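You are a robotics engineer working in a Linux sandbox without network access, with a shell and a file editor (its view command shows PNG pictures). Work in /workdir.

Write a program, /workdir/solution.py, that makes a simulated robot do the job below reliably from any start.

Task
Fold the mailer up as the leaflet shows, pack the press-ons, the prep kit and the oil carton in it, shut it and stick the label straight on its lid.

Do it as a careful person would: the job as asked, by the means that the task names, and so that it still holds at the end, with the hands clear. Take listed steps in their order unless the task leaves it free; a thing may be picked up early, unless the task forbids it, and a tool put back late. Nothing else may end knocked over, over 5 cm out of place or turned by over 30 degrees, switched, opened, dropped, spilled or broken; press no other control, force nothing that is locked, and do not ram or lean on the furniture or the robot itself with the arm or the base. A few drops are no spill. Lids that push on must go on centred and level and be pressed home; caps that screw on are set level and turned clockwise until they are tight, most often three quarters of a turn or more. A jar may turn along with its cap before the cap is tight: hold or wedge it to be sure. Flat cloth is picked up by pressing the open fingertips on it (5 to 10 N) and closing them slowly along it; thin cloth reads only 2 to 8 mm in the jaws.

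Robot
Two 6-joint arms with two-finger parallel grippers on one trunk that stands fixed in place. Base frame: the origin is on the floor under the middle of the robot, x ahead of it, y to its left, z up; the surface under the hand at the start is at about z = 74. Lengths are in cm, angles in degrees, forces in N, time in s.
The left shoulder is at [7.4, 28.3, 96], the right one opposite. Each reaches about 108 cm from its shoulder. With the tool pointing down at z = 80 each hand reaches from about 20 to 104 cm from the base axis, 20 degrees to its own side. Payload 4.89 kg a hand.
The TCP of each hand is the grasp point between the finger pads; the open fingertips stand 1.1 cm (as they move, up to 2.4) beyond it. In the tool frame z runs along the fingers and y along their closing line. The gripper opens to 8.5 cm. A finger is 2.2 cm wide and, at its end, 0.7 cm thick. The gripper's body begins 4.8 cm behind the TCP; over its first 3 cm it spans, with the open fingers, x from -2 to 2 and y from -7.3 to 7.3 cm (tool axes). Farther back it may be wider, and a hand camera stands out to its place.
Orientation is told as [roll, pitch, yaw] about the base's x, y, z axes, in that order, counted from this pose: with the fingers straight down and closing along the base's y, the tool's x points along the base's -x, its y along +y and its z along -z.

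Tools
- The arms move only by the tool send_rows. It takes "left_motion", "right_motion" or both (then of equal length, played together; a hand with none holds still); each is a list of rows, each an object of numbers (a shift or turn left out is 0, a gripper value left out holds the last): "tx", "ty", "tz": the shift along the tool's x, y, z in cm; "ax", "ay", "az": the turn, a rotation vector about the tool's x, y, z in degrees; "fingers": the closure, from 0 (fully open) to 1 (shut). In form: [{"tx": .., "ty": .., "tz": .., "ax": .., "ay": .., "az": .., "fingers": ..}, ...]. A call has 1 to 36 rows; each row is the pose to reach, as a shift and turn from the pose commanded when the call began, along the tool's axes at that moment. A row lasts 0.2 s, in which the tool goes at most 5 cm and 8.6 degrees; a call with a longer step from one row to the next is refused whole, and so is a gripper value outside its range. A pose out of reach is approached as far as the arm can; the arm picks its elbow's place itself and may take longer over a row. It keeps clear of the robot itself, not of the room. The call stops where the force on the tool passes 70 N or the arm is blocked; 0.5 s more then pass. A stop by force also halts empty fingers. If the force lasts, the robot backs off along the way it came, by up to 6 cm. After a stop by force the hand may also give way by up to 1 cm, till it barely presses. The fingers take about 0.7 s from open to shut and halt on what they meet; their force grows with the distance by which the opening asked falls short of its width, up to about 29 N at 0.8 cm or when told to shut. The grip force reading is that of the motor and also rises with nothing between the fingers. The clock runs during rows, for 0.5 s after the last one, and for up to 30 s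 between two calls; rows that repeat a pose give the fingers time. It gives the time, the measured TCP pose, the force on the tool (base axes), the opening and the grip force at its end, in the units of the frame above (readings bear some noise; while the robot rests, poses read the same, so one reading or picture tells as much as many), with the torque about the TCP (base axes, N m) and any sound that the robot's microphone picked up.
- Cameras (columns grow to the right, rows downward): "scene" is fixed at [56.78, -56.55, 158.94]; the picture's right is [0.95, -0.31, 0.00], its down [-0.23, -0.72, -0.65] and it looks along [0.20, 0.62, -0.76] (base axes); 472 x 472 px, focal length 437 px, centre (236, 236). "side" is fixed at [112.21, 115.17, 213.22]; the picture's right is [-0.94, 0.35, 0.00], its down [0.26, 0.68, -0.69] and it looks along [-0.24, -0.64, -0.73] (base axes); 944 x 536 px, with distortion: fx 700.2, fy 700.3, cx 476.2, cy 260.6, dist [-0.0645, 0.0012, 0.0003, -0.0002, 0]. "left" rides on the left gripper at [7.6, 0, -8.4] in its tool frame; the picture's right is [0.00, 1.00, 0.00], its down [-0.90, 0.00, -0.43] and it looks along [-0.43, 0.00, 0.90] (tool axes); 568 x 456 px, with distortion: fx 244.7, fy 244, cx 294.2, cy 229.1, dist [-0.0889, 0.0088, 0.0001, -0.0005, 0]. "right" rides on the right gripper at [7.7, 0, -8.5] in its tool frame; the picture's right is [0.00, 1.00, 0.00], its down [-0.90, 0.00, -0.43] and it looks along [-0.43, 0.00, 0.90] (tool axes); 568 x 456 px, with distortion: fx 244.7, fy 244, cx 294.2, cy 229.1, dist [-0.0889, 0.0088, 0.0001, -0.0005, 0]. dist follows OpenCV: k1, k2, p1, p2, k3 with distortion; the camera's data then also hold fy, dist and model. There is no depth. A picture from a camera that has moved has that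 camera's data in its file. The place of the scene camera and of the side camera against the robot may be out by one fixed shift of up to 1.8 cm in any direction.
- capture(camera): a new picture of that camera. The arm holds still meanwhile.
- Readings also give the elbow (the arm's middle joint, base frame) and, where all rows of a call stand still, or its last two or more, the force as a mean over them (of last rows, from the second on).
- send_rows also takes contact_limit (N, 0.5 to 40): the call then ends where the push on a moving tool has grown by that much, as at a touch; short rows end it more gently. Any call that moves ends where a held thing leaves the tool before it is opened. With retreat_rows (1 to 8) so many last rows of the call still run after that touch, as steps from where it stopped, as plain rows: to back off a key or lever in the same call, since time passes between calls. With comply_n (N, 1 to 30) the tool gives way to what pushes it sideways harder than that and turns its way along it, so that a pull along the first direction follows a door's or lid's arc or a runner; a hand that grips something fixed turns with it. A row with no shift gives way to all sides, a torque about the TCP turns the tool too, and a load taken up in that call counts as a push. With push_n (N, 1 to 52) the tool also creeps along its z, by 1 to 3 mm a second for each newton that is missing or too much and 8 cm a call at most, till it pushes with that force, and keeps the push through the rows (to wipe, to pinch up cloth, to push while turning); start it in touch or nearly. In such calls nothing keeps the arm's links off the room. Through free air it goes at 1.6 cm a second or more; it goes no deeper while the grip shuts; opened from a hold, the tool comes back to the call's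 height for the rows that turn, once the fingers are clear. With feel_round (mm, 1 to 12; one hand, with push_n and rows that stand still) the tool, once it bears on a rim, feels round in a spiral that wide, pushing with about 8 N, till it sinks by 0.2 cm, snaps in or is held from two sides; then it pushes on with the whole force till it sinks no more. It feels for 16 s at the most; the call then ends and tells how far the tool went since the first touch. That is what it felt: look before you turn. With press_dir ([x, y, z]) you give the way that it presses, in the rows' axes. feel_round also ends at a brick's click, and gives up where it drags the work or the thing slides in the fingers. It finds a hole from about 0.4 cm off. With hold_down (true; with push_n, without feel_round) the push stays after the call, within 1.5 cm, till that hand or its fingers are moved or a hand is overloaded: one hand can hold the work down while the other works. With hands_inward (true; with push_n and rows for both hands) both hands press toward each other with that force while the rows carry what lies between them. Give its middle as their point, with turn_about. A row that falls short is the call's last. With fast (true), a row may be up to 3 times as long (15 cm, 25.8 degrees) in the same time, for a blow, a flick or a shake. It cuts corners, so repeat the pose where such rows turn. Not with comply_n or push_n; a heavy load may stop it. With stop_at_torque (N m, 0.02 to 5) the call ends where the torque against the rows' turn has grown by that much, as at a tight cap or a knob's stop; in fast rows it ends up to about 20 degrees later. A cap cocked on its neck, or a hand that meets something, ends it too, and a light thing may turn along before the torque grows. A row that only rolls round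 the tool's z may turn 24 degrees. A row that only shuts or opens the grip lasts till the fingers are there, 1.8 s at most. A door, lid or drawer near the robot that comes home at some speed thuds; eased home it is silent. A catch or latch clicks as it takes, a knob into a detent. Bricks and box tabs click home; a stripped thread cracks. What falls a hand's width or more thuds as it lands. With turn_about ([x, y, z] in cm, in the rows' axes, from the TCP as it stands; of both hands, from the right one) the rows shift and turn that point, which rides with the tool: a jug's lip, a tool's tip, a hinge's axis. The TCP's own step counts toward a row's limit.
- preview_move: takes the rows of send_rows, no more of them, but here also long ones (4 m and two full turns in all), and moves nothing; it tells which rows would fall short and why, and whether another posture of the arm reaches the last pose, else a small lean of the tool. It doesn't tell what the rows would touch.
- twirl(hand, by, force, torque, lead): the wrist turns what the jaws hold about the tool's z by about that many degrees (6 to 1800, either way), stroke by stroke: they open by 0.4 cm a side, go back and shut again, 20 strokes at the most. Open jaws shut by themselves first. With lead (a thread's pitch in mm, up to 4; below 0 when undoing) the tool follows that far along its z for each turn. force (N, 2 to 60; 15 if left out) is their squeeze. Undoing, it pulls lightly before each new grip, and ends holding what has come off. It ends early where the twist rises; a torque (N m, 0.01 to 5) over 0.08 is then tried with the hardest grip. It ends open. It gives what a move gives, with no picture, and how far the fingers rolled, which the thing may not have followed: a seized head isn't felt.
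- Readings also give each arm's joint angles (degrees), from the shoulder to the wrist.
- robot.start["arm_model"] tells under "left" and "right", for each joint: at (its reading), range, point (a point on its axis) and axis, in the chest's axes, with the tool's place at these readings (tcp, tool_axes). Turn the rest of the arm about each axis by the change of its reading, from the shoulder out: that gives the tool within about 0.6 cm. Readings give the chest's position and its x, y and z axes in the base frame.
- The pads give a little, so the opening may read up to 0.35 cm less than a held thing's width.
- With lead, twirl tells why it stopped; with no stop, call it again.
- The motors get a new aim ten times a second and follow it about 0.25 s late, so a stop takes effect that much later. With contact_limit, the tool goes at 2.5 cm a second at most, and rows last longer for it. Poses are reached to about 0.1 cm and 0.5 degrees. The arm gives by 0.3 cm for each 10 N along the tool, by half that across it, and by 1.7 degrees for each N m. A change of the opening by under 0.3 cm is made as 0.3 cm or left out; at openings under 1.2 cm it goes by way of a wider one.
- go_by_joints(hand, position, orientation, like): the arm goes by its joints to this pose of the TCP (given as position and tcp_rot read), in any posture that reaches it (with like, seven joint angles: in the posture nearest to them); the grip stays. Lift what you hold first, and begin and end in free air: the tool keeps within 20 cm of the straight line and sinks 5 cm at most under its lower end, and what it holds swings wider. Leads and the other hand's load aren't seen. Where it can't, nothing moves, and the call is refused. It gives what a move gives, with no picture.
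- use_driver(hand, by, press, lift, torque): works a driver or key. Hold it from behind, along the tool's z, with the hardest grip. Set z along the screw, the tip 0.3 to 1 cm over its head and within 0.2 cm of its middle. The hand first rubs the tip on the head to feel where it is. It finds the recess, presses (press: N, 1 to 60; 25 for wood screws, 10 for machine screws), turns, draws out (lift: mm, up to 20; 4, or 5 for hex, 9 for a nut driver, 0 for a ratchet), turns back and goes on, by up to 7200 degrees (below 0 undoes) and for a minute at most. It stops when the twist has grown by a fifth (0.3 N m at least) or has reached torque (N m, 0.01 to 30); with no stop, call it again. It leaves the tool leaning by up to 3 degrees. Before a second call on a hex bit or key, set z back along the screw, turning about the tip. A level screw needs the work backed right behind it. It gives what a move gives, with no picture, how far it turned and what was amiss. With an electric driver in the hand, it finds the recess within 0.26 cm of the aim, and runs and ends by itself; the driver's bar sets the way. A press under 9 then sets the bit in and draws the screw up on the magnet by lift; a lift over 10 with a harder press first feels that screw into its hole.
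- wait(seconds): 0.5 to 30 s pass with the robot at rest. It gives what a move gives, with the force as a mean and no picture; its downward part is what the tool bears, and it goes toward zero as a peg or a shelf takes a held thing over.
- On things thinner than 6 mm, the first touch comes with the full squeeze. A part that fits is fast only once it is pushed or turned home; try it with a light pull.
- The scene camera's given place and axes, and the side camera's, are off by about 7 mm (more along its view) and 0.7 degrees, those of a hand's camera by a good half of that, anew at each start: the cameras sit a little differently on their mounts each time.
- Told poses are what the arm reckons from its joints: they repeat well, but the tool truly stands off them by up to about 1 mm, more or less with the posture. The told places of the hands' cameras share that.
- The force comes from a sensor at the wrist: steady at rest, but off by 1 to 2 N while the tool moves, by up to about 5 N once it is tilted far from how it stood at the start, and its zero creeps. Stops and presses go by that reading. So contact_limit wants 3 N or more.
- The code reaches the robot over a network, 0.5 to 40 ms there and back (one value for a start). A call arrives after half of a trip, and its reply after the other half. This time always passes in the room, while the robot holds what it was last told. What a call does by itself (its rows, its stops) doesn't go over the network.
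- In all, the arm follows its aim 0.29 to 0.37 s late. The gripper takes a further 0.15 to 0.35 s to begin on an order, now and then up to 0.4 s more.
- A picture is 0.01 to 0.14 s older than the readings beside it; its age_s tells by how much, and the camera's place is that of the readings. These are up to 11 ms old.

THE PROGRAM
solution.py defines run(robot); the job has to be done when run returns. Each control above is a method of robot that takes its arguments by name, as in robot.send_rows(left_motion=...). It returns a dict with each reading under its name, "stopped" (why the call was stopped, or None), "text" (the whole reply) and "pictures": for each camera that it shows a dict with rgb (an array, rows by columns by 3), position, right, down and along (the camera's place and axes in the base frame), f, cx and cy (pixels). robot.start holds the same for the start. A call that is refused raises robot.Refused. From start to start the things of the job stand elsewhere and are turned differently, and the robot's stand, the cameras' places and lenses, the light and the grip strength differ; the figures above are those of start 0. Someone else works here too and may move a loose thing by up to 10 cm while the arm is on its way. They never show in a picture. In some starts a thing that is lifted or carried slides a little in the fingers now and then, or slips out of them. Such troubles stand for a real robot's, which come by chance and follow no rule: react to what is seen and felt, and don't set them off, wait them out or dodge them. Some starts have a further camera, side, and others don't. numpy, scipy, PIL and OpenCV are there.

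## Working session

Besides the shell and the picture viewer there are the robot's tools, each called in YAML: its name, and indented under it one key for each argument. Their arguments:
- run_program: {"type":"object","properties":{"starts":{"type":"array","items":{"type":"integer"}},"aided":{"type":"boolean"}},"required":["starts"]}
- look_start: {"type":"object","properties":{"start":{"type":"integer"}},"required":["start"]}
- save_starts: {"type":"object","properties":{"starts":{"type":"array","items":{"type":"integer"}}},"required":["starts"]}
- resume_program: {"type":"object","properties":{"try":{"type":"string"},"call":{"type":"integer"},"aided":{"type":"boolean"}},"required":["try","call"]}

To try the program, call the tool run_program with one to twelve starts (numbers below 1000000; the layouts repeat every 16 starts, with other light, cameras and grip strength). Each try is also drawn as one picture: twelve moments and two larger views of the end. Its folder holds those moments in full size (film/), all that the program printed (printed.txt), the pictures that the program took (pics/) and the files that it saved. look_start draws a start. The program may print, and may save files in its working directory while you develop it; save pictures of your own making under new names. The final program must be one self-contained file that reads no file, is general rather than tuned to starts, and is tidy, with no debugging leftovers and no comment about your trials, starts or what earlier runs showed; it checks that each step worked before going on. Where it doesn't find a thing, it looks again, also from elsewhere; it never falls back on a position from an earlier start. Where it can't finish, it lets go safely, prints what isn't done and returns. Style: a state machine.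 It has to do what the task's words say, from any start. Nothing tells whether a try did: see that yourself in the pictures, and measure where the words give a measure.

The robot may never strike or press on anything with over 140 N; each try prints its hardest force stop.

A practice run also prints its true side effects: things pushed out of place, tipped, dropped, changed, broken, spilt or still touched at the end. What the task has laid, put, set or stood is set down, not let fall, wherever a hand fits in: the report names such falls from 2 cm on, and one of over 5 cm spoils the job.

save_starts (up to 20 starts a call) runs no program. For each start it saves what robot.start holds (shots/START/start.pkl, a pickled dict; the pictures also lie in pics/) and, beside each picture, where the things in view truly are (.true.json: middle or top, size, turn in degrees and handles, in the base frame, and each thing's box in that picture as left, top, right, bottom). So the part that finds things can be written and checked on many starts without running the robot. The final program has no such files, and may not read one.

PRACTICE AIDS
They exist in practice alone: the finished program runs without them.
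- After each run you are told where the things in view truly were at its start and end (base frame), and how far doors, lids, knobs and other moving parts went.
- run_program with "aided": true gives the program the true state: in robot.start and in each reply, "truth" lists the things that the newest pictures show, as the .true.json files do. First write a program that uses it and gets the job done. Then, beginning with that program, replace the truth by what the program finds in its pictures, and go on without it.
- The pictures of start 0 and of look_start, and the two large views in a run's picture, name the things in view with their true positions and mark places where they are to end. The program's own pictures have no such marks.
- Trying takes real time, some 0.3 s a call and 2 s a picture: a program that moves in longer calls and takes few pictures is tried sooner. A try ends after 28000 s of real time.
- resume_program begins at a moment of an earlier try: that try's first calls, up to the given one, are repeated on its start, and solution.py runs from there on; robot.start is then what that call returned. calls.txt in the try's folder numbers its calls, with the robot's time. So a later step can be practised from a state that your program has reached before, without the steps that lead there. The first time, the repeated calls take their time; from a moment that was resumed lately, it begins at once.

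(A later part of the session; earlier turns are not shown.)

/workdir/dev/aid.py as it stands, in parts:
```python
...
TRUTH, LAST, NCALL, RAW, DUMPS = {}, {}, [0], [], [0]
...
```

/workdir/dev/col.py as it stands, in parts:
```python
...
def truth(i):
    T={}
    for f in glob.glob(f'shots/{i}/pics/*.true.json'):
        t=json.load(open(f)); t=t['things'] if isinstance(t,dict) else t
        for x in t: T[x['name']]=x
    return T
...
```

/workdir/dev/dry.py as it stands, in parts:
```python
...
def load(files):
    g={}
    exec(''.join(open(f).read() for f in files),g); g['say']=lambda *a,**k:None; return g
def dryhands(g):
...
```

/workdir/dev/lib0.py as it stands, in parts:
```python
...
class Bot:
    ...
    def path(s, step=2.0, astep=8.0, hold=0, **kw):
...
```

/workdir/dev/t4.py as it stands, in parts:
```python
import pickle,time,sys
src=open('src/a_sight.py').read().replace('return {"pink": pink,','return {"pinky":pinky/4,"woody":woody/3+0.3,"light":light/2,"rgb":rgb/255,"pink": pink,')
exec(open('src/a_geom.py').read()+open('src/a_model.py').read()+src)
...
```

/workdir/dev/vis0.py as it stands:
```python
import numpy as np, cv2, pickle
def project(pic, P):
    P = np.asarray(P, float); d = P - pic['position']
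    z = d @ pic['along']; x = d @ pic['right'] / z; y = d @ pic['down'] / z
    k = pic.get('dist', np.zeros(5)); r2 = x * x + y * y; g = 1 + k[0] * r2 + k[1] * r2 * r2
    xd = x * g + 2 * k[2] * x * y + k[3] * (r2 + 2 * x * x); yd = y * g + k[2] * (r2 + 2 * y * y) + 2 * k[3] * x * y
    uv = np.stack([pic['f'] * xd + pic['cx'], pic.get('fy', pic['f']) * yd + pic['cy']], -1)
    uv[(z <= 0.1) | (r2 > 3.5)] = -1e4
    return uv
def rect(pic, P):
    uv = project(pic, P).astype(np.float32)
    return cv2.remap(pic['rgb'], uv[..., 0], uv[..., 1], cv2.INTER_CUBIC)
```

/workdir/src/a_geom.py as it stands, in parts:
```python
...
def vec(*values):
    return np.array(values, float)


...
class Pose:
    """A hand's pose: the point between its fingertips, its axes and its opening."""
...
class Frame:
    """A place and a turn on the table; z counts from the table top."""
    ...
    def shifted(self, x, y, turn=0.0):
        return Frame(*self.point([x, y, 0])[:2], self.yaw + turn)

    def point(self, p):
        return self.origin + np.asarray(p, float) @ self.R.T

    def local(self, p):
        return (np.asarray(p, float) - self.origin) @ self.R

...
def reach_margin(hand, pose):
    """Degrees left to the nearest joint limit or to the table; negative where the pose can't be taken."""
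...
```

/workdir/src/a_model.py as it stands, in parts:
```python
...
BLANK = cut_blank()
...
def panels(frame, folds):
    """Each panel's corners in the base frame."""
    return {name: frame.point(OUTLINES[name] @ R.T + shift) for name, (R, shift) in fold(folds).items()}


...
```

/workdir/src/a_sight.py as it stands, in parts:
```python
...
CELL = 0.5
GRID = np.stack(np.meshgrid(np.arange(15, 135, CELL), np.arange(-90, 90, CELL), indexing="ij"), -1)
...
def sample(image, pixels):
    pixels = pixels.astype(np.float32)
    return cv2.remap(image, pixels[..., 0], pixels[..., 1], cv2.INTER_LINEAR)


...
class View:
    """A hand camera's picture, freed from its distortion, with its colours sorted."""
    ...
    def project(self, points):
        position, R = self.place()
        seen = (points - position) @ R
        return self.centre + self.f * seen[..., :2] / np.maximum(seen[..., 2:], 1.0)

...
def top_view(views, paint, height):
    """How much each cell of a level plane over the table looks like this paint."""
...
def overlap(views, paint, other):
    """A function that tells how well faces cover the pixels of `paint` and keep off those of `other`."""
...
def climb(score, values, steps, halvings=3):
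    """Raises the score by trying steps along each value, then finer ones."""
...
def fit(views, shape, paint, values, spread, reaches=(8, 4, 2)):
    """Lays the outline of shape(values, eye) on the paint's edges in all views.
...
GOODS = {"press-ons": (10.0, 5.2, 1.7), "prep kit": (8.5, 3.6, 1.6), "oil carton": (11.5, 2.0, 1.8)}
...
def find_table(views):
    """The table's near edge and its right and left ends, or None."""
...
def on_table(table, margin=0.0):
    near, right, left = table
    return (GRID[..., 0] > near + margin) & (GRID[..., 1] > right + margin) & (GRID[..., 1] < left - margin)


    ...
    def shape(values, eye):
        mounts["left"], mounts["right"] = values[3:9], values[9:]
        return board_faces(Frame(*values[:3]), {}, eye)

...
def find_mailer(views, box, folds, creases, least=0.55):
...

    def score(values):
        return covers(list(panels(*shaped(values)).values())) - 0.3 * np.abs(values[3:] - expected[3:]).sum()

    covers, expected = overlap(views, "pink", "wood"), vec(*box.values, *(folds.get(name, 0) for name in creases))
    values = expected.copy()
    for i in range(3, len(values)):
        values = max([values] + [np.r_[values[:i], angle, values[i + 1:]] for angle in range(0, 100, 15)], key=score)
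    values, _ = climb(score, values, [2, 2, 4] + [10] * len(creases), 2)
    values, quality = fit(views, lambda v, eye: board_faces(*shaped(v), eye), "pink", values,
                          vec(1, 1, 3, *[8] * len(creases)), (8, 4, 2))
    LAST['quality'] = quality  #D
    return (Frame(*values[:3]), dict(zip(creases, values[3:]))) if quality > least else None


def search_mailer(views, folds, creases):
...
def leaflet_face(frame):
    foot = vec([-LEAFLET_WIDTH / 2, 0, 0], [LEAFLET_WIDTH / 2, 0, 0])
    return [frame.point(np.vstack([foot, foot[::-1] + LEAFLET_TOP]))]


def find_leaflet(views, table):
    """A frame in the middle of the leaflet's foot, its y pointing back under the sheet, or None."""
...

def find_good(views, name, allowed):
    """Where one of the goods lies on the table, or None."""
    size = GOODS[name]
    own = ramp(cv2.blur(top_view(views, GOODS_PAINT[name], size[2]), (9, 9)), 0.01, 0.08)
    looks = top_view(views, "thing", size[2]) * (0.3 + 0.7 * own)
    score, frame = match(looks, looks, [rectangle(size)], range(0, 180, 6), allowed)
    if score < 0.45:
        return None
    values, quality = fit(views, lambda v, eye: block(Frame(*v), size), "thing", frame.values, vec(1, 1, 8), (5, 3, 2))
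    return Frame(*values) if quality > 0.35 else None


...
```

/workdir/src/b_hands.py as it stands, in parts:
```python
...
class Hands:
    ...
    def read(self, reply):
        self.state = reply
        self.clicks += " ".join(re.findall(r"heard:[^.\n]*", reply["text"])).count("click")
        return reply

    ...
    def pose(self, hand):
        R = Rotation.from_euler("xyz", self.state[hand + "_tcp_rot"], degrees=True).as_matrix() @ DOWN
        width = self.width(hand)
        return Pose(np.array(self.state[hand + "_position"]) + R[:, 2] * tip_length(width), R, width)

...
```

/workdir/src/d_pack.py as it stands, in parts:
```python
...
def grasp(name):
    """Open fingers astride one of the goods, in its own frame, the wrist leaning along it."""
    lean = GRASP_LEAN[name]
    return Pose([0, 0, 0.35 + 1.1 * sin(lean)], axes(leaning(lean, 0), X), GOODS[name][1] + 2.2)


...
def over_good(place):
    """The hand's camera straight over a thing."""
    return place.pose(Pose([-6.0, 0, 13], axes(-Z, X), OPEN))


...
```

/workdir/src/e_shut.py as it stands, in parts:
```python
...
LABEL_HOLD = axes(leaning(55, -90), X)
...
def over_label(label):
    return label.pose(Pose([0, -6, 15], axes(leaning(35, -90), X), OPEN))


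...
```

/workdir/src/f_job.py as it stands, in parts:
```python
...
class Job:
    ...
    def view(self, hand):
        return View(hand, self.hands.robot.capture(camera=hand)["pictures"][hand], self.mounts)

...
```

View /workdir/runs/044_start6/film.png

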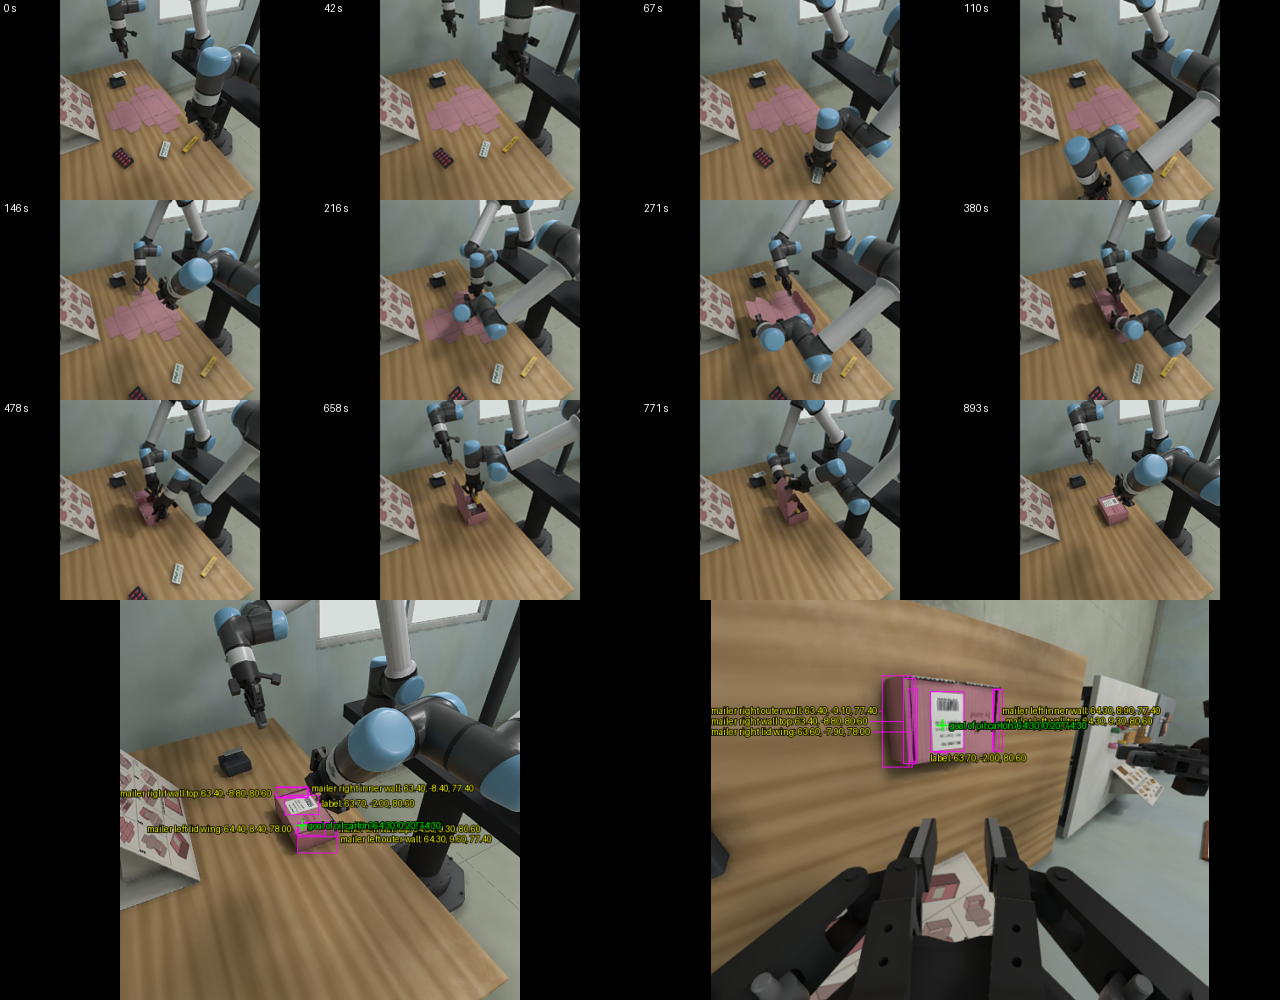

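```bash
cd /workdir && cat dev/col.py && cat > dev/t7.py <<'E'
import sys,pickle,time; sys.path.insert(0,'dev'); from dry import *
g=load([f'src/{n}.py' for n in 'a_geom a_model a_sight b_hands c_fold d_pack e_shut f_job'.split()]); globals().update(g); Dry=dryhands(g)
from col import truth
np.set_printoptions(precision=0,suppress=True,linewidth=160)
for i in range(16):
    T=truth(i); F=lambda n:Frame(*T[n]['centre'][:2],T[n]['yaw']) if n in T else None
    out=f'{i:2d} M{F("mailer").values} '
    for n in GOODS:
        p=F(n)
        if p is None: out+=f' {n[:4]} ?'; continue
        r=max(min(reach_margin('left',f.pose(grasp(n))),reach_margin('left',over_good(f))) for f in (p,p.shifted(0,0,180)))
        out+=f' {n[:4]}{p.values} {r:.0f}'
    L=F('label'); lf=F('packing leaflet')
    if L: out+=f' L{L.values} '+str([round(reach_margin('right',p)) for p in (over_label(L),L.pose(Pose([0,-7,7.5],LABEL_HOLD,3)),L.pose(Pose([0,-2.6,15],LABEL_HOLD,3)))])
    if lf: out+=f' leaf{lf.values}'
    print(out)
E
python dev/t7.py
```

```text
import sys,pickle,json,glob; sys.path.insert(0,'dev')
exec(open('src/a_geom.py').read()+open('src/a_model.py').read())
from vis0 import project
def truth(i):
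    T={}
    for f in glob.glob(f'shots/{i}/pics/*.true.json'):
        t=json.load(open(f)); t=t['things'] if isinstance(t,dict) else t
        for x in t: T[x['name']]=x
    return T
if __name__=='__main__':
    ims=[]
    for i in range(16):
        s=pickle.load(open(f'shots/{i}/start.pkl','rb'))
        for c in ('left','right'):
            rgb=cv2.GaussianBlur(s['pictures'][c]['rgb'].astype(np.float32),(0,0),0.8)+2
            a=np.log(rgb[...,0]/rgb[...,1]); b=np.log(rgb[...,2]/rgb[...,1])
            m=rgb.max(2)>45
            h,_,_=np.histogram2d(b[m],a[m],bins=(130,100),range=((-1.0,0.3),(-0.25,0.75)))
            im=np.clip(np.log1p(h)*32,0,255).astype(np.uint8)[::-1]
            im=cv2.applyColorMap(cv2.resize(im,None,fx=1.8,fy=1.8,interpolation=cv2.INTER_NEAREST),cv2.COLORMAP_INFERNO)
            cv2.line(im,(45,0),(45,233),(90,90,90)); cv2.line(im,(0,54),(179,54),(90,90,90)); cv2.rectangle(im,(0,0),(179,233),(255,255,255))
            cv2.putText(im,f'{i}{c[0]}',(3,228),0,0.4,(255,255,255)); ims.append(im)
    cv2.imwrite('v/m.png',np.vstack([np.hstack(ims[k:k+8]) for k in range(0,32,8)]))
 0 M[  75.    6. -108.]  pres[ 65.  44. 152.] 37 prep[ 92.  29. 131.] -5 oil [70. 31. 37.] 57 L[  90.  -34. -123.] [54, 36, 43]
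 1 M[ 59.   4. -58.]  pres[  60.   37. -135.] 31 prep[  90.   29. -142.] 15 oil [  77.   32. -179.] 55 L[ 74. -37. -97.] [31, 22, 28]
 2 M[ 72. -10. -91.]  pres[ 66.  24. -68.] 49 prep[79. 26. 63.] 58 oil [ 77.  39. 151.] 58 L[  84.  -36. -106.] [50, 33, 47]
 3 M[ 64.  -4. -45.]  pres[ 54.  27. 161.] 21 prep[  54.   41. -138.] 20 oil [ 74.  29. 142.] 62 L[ 70. -36. -59.] [28, 17, 23]
 4 M[ 64.  -8. -73.]  pres[ 52.  24. 112.] 29 prep[61. 24. 88.] 47 oil [80. 25. 83.] 60 L[  77.  -32. -123.] [47, 37, 41]
 5 M[  57.   -2. -135.]  pres[  52.   26. -179.] 19 prep[66. 38. 49.] 42 oil [ 73.  26. -13.] 60 L[ 71. -38. -54.] [26, 21, 26]
 6 M[ 60.  -5. -90.]  pres[ 90.  21. -73.] 18 prep[  70.   27. -135.] 53 oil [57. 31. 19.] 35 L[ 71. -39. -85.] [26, 15, 21]
 7 M[ 73. -12. -98.]  pres[ 81.  20. -20.] 34 prep[ 85.  11. -28.] 3 oil [  97.   13. -145.] -90 L[ 95. -34. -62.] [47, 37, 41]
 8 M[ 61.   2. 154.]  pres[ 70.  32. -30.] 45 prep[83. 38. 77.] 56 oil [ 57.  33. -42.] 35 L[  59.  -33. -104.] [13, 6, 9]
 9 M[72. -7. 33.]  pres[ 66.  34. -52.] 43 prep[ 68.  45. -33.] 42 oil [ 85.  34. -14.] 29 L[ 70. -41. -58.] [27, 20, 26]
10 M[  60.   -0. -119.]  pres[60. 28. 90.] 43 prep[ 81.  13. 159.] 27 oil [  76.   28. -121.] 64 L[  55.  -35. -103.] [5, -2, 1]
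11 M[ 63. -16. -95.]  pres[ 60.  23. -98.] 47 prep[78. 12. 17.] 39 oil [ 88.  17. 100.] 34 L[  82.  -44. -125.] [51, 35, 48]
12 M[57. -1. 93.]  pres[ 45.  27. 107.] 19 prep[ 54.  29. -80.] 32 oil [74. 29. 88.] 65 L[  63.  -35. -125.] [25, 21, 23]
13 M[ 72.  18. 147.]  pres[65. 55. 12.] 37 prep[ 79.  44. -81.] 60 oil [ 96.  39. -62.] 17 L[ 84. -25. -64.] [52, 35, 47]
14 M[ 71.  -3. 106.]  pres[  48.   40. -155.] 8 prep[ 51.  18. -69.] 31 oil [ 67.  31. 162.] 52 L[  60.  -28. -111.] [19, 14, 17]
15 M[ 69.  -4. 125.]  pres[ 71.  24. -50.] 53 prep[58. 32.  8.] 26 oil [ 88.   9. -97.] 22 L[  68.  -40. -115.] [26, 20, 24]
```

```bash
cd /workdir && python - <<'E'
s=open('src/a_sight.py').read()
old=s[s.index("    near, right, left = table\n    covers = overlap(views, \"thing\", \"wood\")"):s.index("def find_good")]
new='''    def score(values):
        x, y, yaw = values
        at_the_back = 35 < x - near < 65 and right + 25 < y < left - 25 and abs(yaw + 90) < 30
        return covers(leaflet_face(Frame(x, y, yaw))) if at_the_back else -np.inf

    (near, right, left), covers = table, overlap(views, "thing", "wood")
    guesses = [climb(score, [near + 50, y, -90], [2, 4, 4], 2) for y in np.linspace(right + 45, left - 45, 3)]
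    values, quality = fit(views, lambda v, eye: leaflet_face(Frame(*v)), "thing", max(guesses, key=lambda g: g[1])[0],
                          vec(2, 2, 5), (12, 6, 3))
    LAST['quality'] = quality  #D
    return Frame(*values) if quality > 0.15 else None


'''
s=s.replace(old,new); open('src/a_sight.py','w').write(s)
E
cat > dev/ld.py <<'E'
import sys,pickle,time,glob; sys.path.insert(0,'/workdir/dev'); from dry import *
g=load([f'/workdir/src/{n}.py' for n in 'a_geom a_model a_sight b_hands c_fold d_pack e_shut f_job'.split()]); g['LAST']={}; globals().update(g)
np.set_printoptions(precision=2,suppress=True,linewidth=160)
def D(f):
    d=pickle.load(open(f,'rb')); d['views']=[View(h,p,d['mounts']) for h,p in d['raw']]; d['B']=Frame(*d['box']) if d['box'] is not None else None; return d
def draw(view,rgb,faces,col=(0,255,0)):
    im=rgb.copy()
    for f in faces: cv2.polylines(im,[np.round(view.project(f)*16).astype(np.int32)],True,col,1,cv2.LINE_AA,4)
    return im
def undist(p):
    f,(rows,columns)=p['f'],p['rgb'].shape[:2]
    lens=vec([f,0,p['cx']],[0,p.get('fy',f),p['cy']],[0,0,1]); ideal=vec([f,0,columns*.6],[0,f,rows*.6],[0,0,1])
    u,v=cv2.initUndistortRectifyMap(lens,np.array(p.get('dist',np.zeros(5))),None,ideal,(int(1.2*columns),int(.96*rows)),cv2.CV_32FC1)
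    return cv2.remap(p['rgb'],u,v,cv2.INTER_CUBIC)
def save(ims,cols,path='/workdir/v/m.png'):
    h=max(i.shape[0] for i in ims); w=max(i.shape[1] for i in ims)
    ims=[np.pad(i if i.ndim==3 else np.dstack([i]*3),((0,h-i.shape[0]),(0,w-i.shape[1]),(0,0))) for i in ims]
    ims+= [ims[0]*0]*(-len(ims)%cols)
    cv2.imwrite(path,np.vstack([np.hstack(ims[k:k+cols]) for k in range(0,len(ims),cols)])[...,::-1])
E
python - <<'E'
exec(open('/workdir/dev/ld.py').read())
d=D('/workdir/runs/040_start6/all030.pkl'); v=d['views'][:6]; t=find_table(v[:2]); L=find_leaflet(v,t); print(t,L.values,LAST)
ims=[]
for n in (146,168,190):
    d=D(f'/workdir/runs/040_start6/look{n}.pkl')
    for vw,(h,p) in zip(d['views'],d['raw']):
        c=vw.project(d['B'].point([0,0,3])[None])[0].astype(int); im=undist(p)
        ims.append(cv2.resize(im[max(0,c[1]-110):c[1]+100,c[0]-110:c[0]+110],None,fx=2,fy=2,interpolation=cv2.INTER_CUBIC))
save(ims[::2]+ims[1::2],3)
E
```

```text
(61.5, -69.0, 59.5) [ 96.17 -14.94 -92.72] {'quality': 0.8596491228070176}
```

View /workdir/v/m.png

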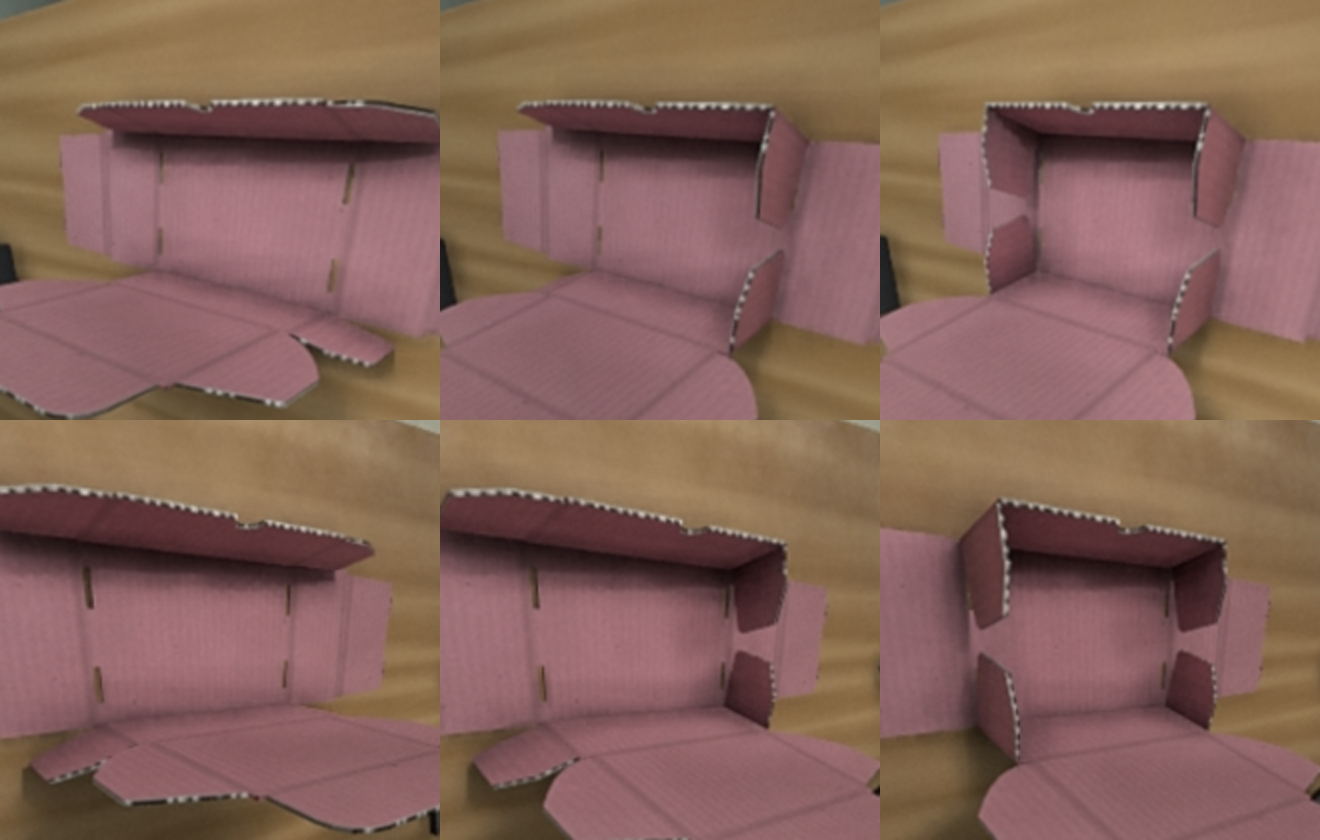

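```bash
cd /workdir && python - <<'E'
exec(open('/workdir/dev/ld.py').read())
def edge_scores(views, box, folds, ear, angles):
    out=[]
    marks=[cv2.dilate(cv2.blur((1-v.paint['pink']-v.paint['wood']).clip(0,1)*v.clear,(3,3)),np.ones((3,3))) for v in views]
    for a in angles:
        c=panels(box,{**folds,ear:a})[ear]; pts=np.vstack([np.linspace(c[5],c[4],8)[3:],np.linspace(c[4],c[3],8)[1:]])
        out.append([sample(m,v.project(pts)[None]).mean() for m,v in zip(marks,views)])
    return np.array(out)
A=np.arange(-40,140,10)
print(A)
for f in ('040_start6/look146','040_start6/look168','040_start6/look190','044_start6/look190'):
    d=D(f'/workdir/runs/{f}.pkl'); print(f)
    for ear in [n for n in BLANK if 'ear' in n]:
        s=edge_scores(d['views'],d['B'],d['folds'],ear,A); print(f'{ear:16}',np.round(100*s.mean(1)).astype(int),A[s.mean(1).argmax()],s[s.mean(1).argmax()])
E
```

```text
[-40 -30 -20 -10   0  10  20  30  40  50  60  70  80  90 100 110 120 130]
040_start6/look146
left front ear   [ 0  1  2 12 34 11  5  5  4  3  4  3  3  2  3  5  8  7] 0 [0.48 0.2 ]
left back ear    [ 2  4 14 16  1  0  0  0  0  0  0  0  0  0  0  0  0  0] -10 [0.33 0.  ]
right front ear  [ 1  2  3 17 65 12  2  3  3  2  2  5  2  3  4  7  8  9] 0 [0.47 0.82]
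right back ear   [ 2  7 17  0  0  0  0  0  0  0  0  0  0  0  0  0  0  0] -20 [0.   0.34]
040_start6/look168
left front ear   [ 1  0  0  0  0  0  0  0  0  0  1  2  6 28 20  6  4  7] 90 [0.28 0.28]
left back ear    [ 0  0  0  0  0  0  0  0  0  0  0  0  3 19  7  1  1  4] 90 [0.23 0.14]
right front ear  [ 0  1  2 14 66 12  2  3  3  3  1  2  2  2  4  7  8  7] 0 [0.51 0.81]
right back ear   [ 5 16 20  1  0  0  0  0  0  0  0  0  0  0  0  0  0  0] -20 [0.   0.41]
040_start6/look190
left front ear   [ 1  0  0  0  0  0  0  0  0  0  1  3  8 31 22  8  8 12] 90 [0.28 0.34]
left back ear    [ 0  0  0  0  0  0  0  0  0  0  0  1  4 18  7  2  2  6] 90 [0.22 0.14]
right front ear  [ 1  0  0  0  0  0  0  0  0  2  2  4  7 34 19  7  4  5] 90 [0.17 0.51]
right back ear   [ 0  0  0  0  0  0  0  0  1  1  2  3  5 21  7  2  1  2] 90 [0.1  0.32]
044_start6/look190
left front ear   [ 1  1  0  0  0  0  0  0  0  0  1  3  7 29 24  9  7 12] 90 [0.27 0.31]
left back ear    [ 0  0  0  0  0  0  0  0  0  0  0  1  6 16  4  1  2  6] 90 [0.21 0.12]
right front ear  [ 1  0  0  0  0  0  0  0  1  3  2  3  7 29 20  8  5  5] 90 [0.15 0.44]
right back ear   [ 0  0  0  0  0  0  0  0  1  1  2  4  8 26  8  2  2  2] 90 [0.16 0.35]
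```

```bash
cd /workdir && python - <<'E'
exec(open('/workdir/dev/ld.py').read())
ims=[]
for f in ('242','259','276','293'):
    d=D(f'/workdir/runs/044_start6/look{f}.pkl'); B=d['B']
    loc=B.local(np.dstack([GRID,GRID[...,:1]])); inside=(abs(loc[...,0])<7.5)&(abs(loc[...,1])<5)
    print(f,{p:[round(float(top_view([v],p,2.5)[inside].sum()*CELL**2),1) for v in d['views']] for p in ('red','white','yellow','black')})
    if f in('259','293'):
      for vw,(h,p) in zip(d['views'],d['raw']):
        c=vw.project(d['B'].point([0,0,3])[None])[0].astype(int); im=undist(p)
        ims.append(cv2.resize(im[max(0,c[1]-80):c[1]+80,c[0]-85:c[0]+85],None,fx=2,fy=2,interpolation=cv2.INTER_CUBIC))
for f in ('held251','held268','held285'):
    fs=glob.glob(f'/workdir/runs/044_start6/{f[:6]}*.pkl'); print(fs)
for f in sorted(glob.glob('/workdir/runs/044_start6/held*.pkl')):
    d=D(f); vw,(h,p)=d['views'][0],d['raw'][0]; c=vw.project(d['hand'][0][None])[0].astype(int); im=undist(p)
    ims.append(cv2.resize(im[max(0,c[1]-80):c[1]+80,c[0]-85:c[0]+85],None,fx=2,fy=2,interpolation=cv2.INTER_CUBIC))
d=D('/workdir/runs/044_start6/look386.pkl'); vw,(h,p)=d['views'][1],d['raw'][1]; c=vw.project(d['B'].point([0,0,6])[None])[0].astype(int); im=undist(p)
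ims.append(cv2.resize(im[max(0,c[1]-80):c[1]+80,c[0]-85:c[0]+85],None,fx=2,fy=2,interpolation=cv2.INTER_CUBIC))
save(ims,4)
E
```

```text
242 {'red': [0.5, 2.4], 'white': [0.1, 0.2], 'yellow': [0.0, 0.0], 'black': [0.2, 2.8]}
259 {'red': [11.0, 10.5], 'white': [1.4, 2.0], 'yellow': [0.0, 0.0], 'black': [21.1, 22.5]}
276 {'red': [10.2, 10.8], 'white': [26.8, 25.9], 'yellow': [0.0, 0.0], 'black': [25.6, 25.9]}
293 {'red': [4.6, 4.6], 'white': [15.2, 14.3], 'yellow': [24.6, 27.7], 'black': [21.6, 19.4]}
['/workdir/runs/044_start6/held250.pkl']
['/workdir/runs/044_start6/held267.pkl']
['/workdir/runs/044_start6/held284.pkl']
```

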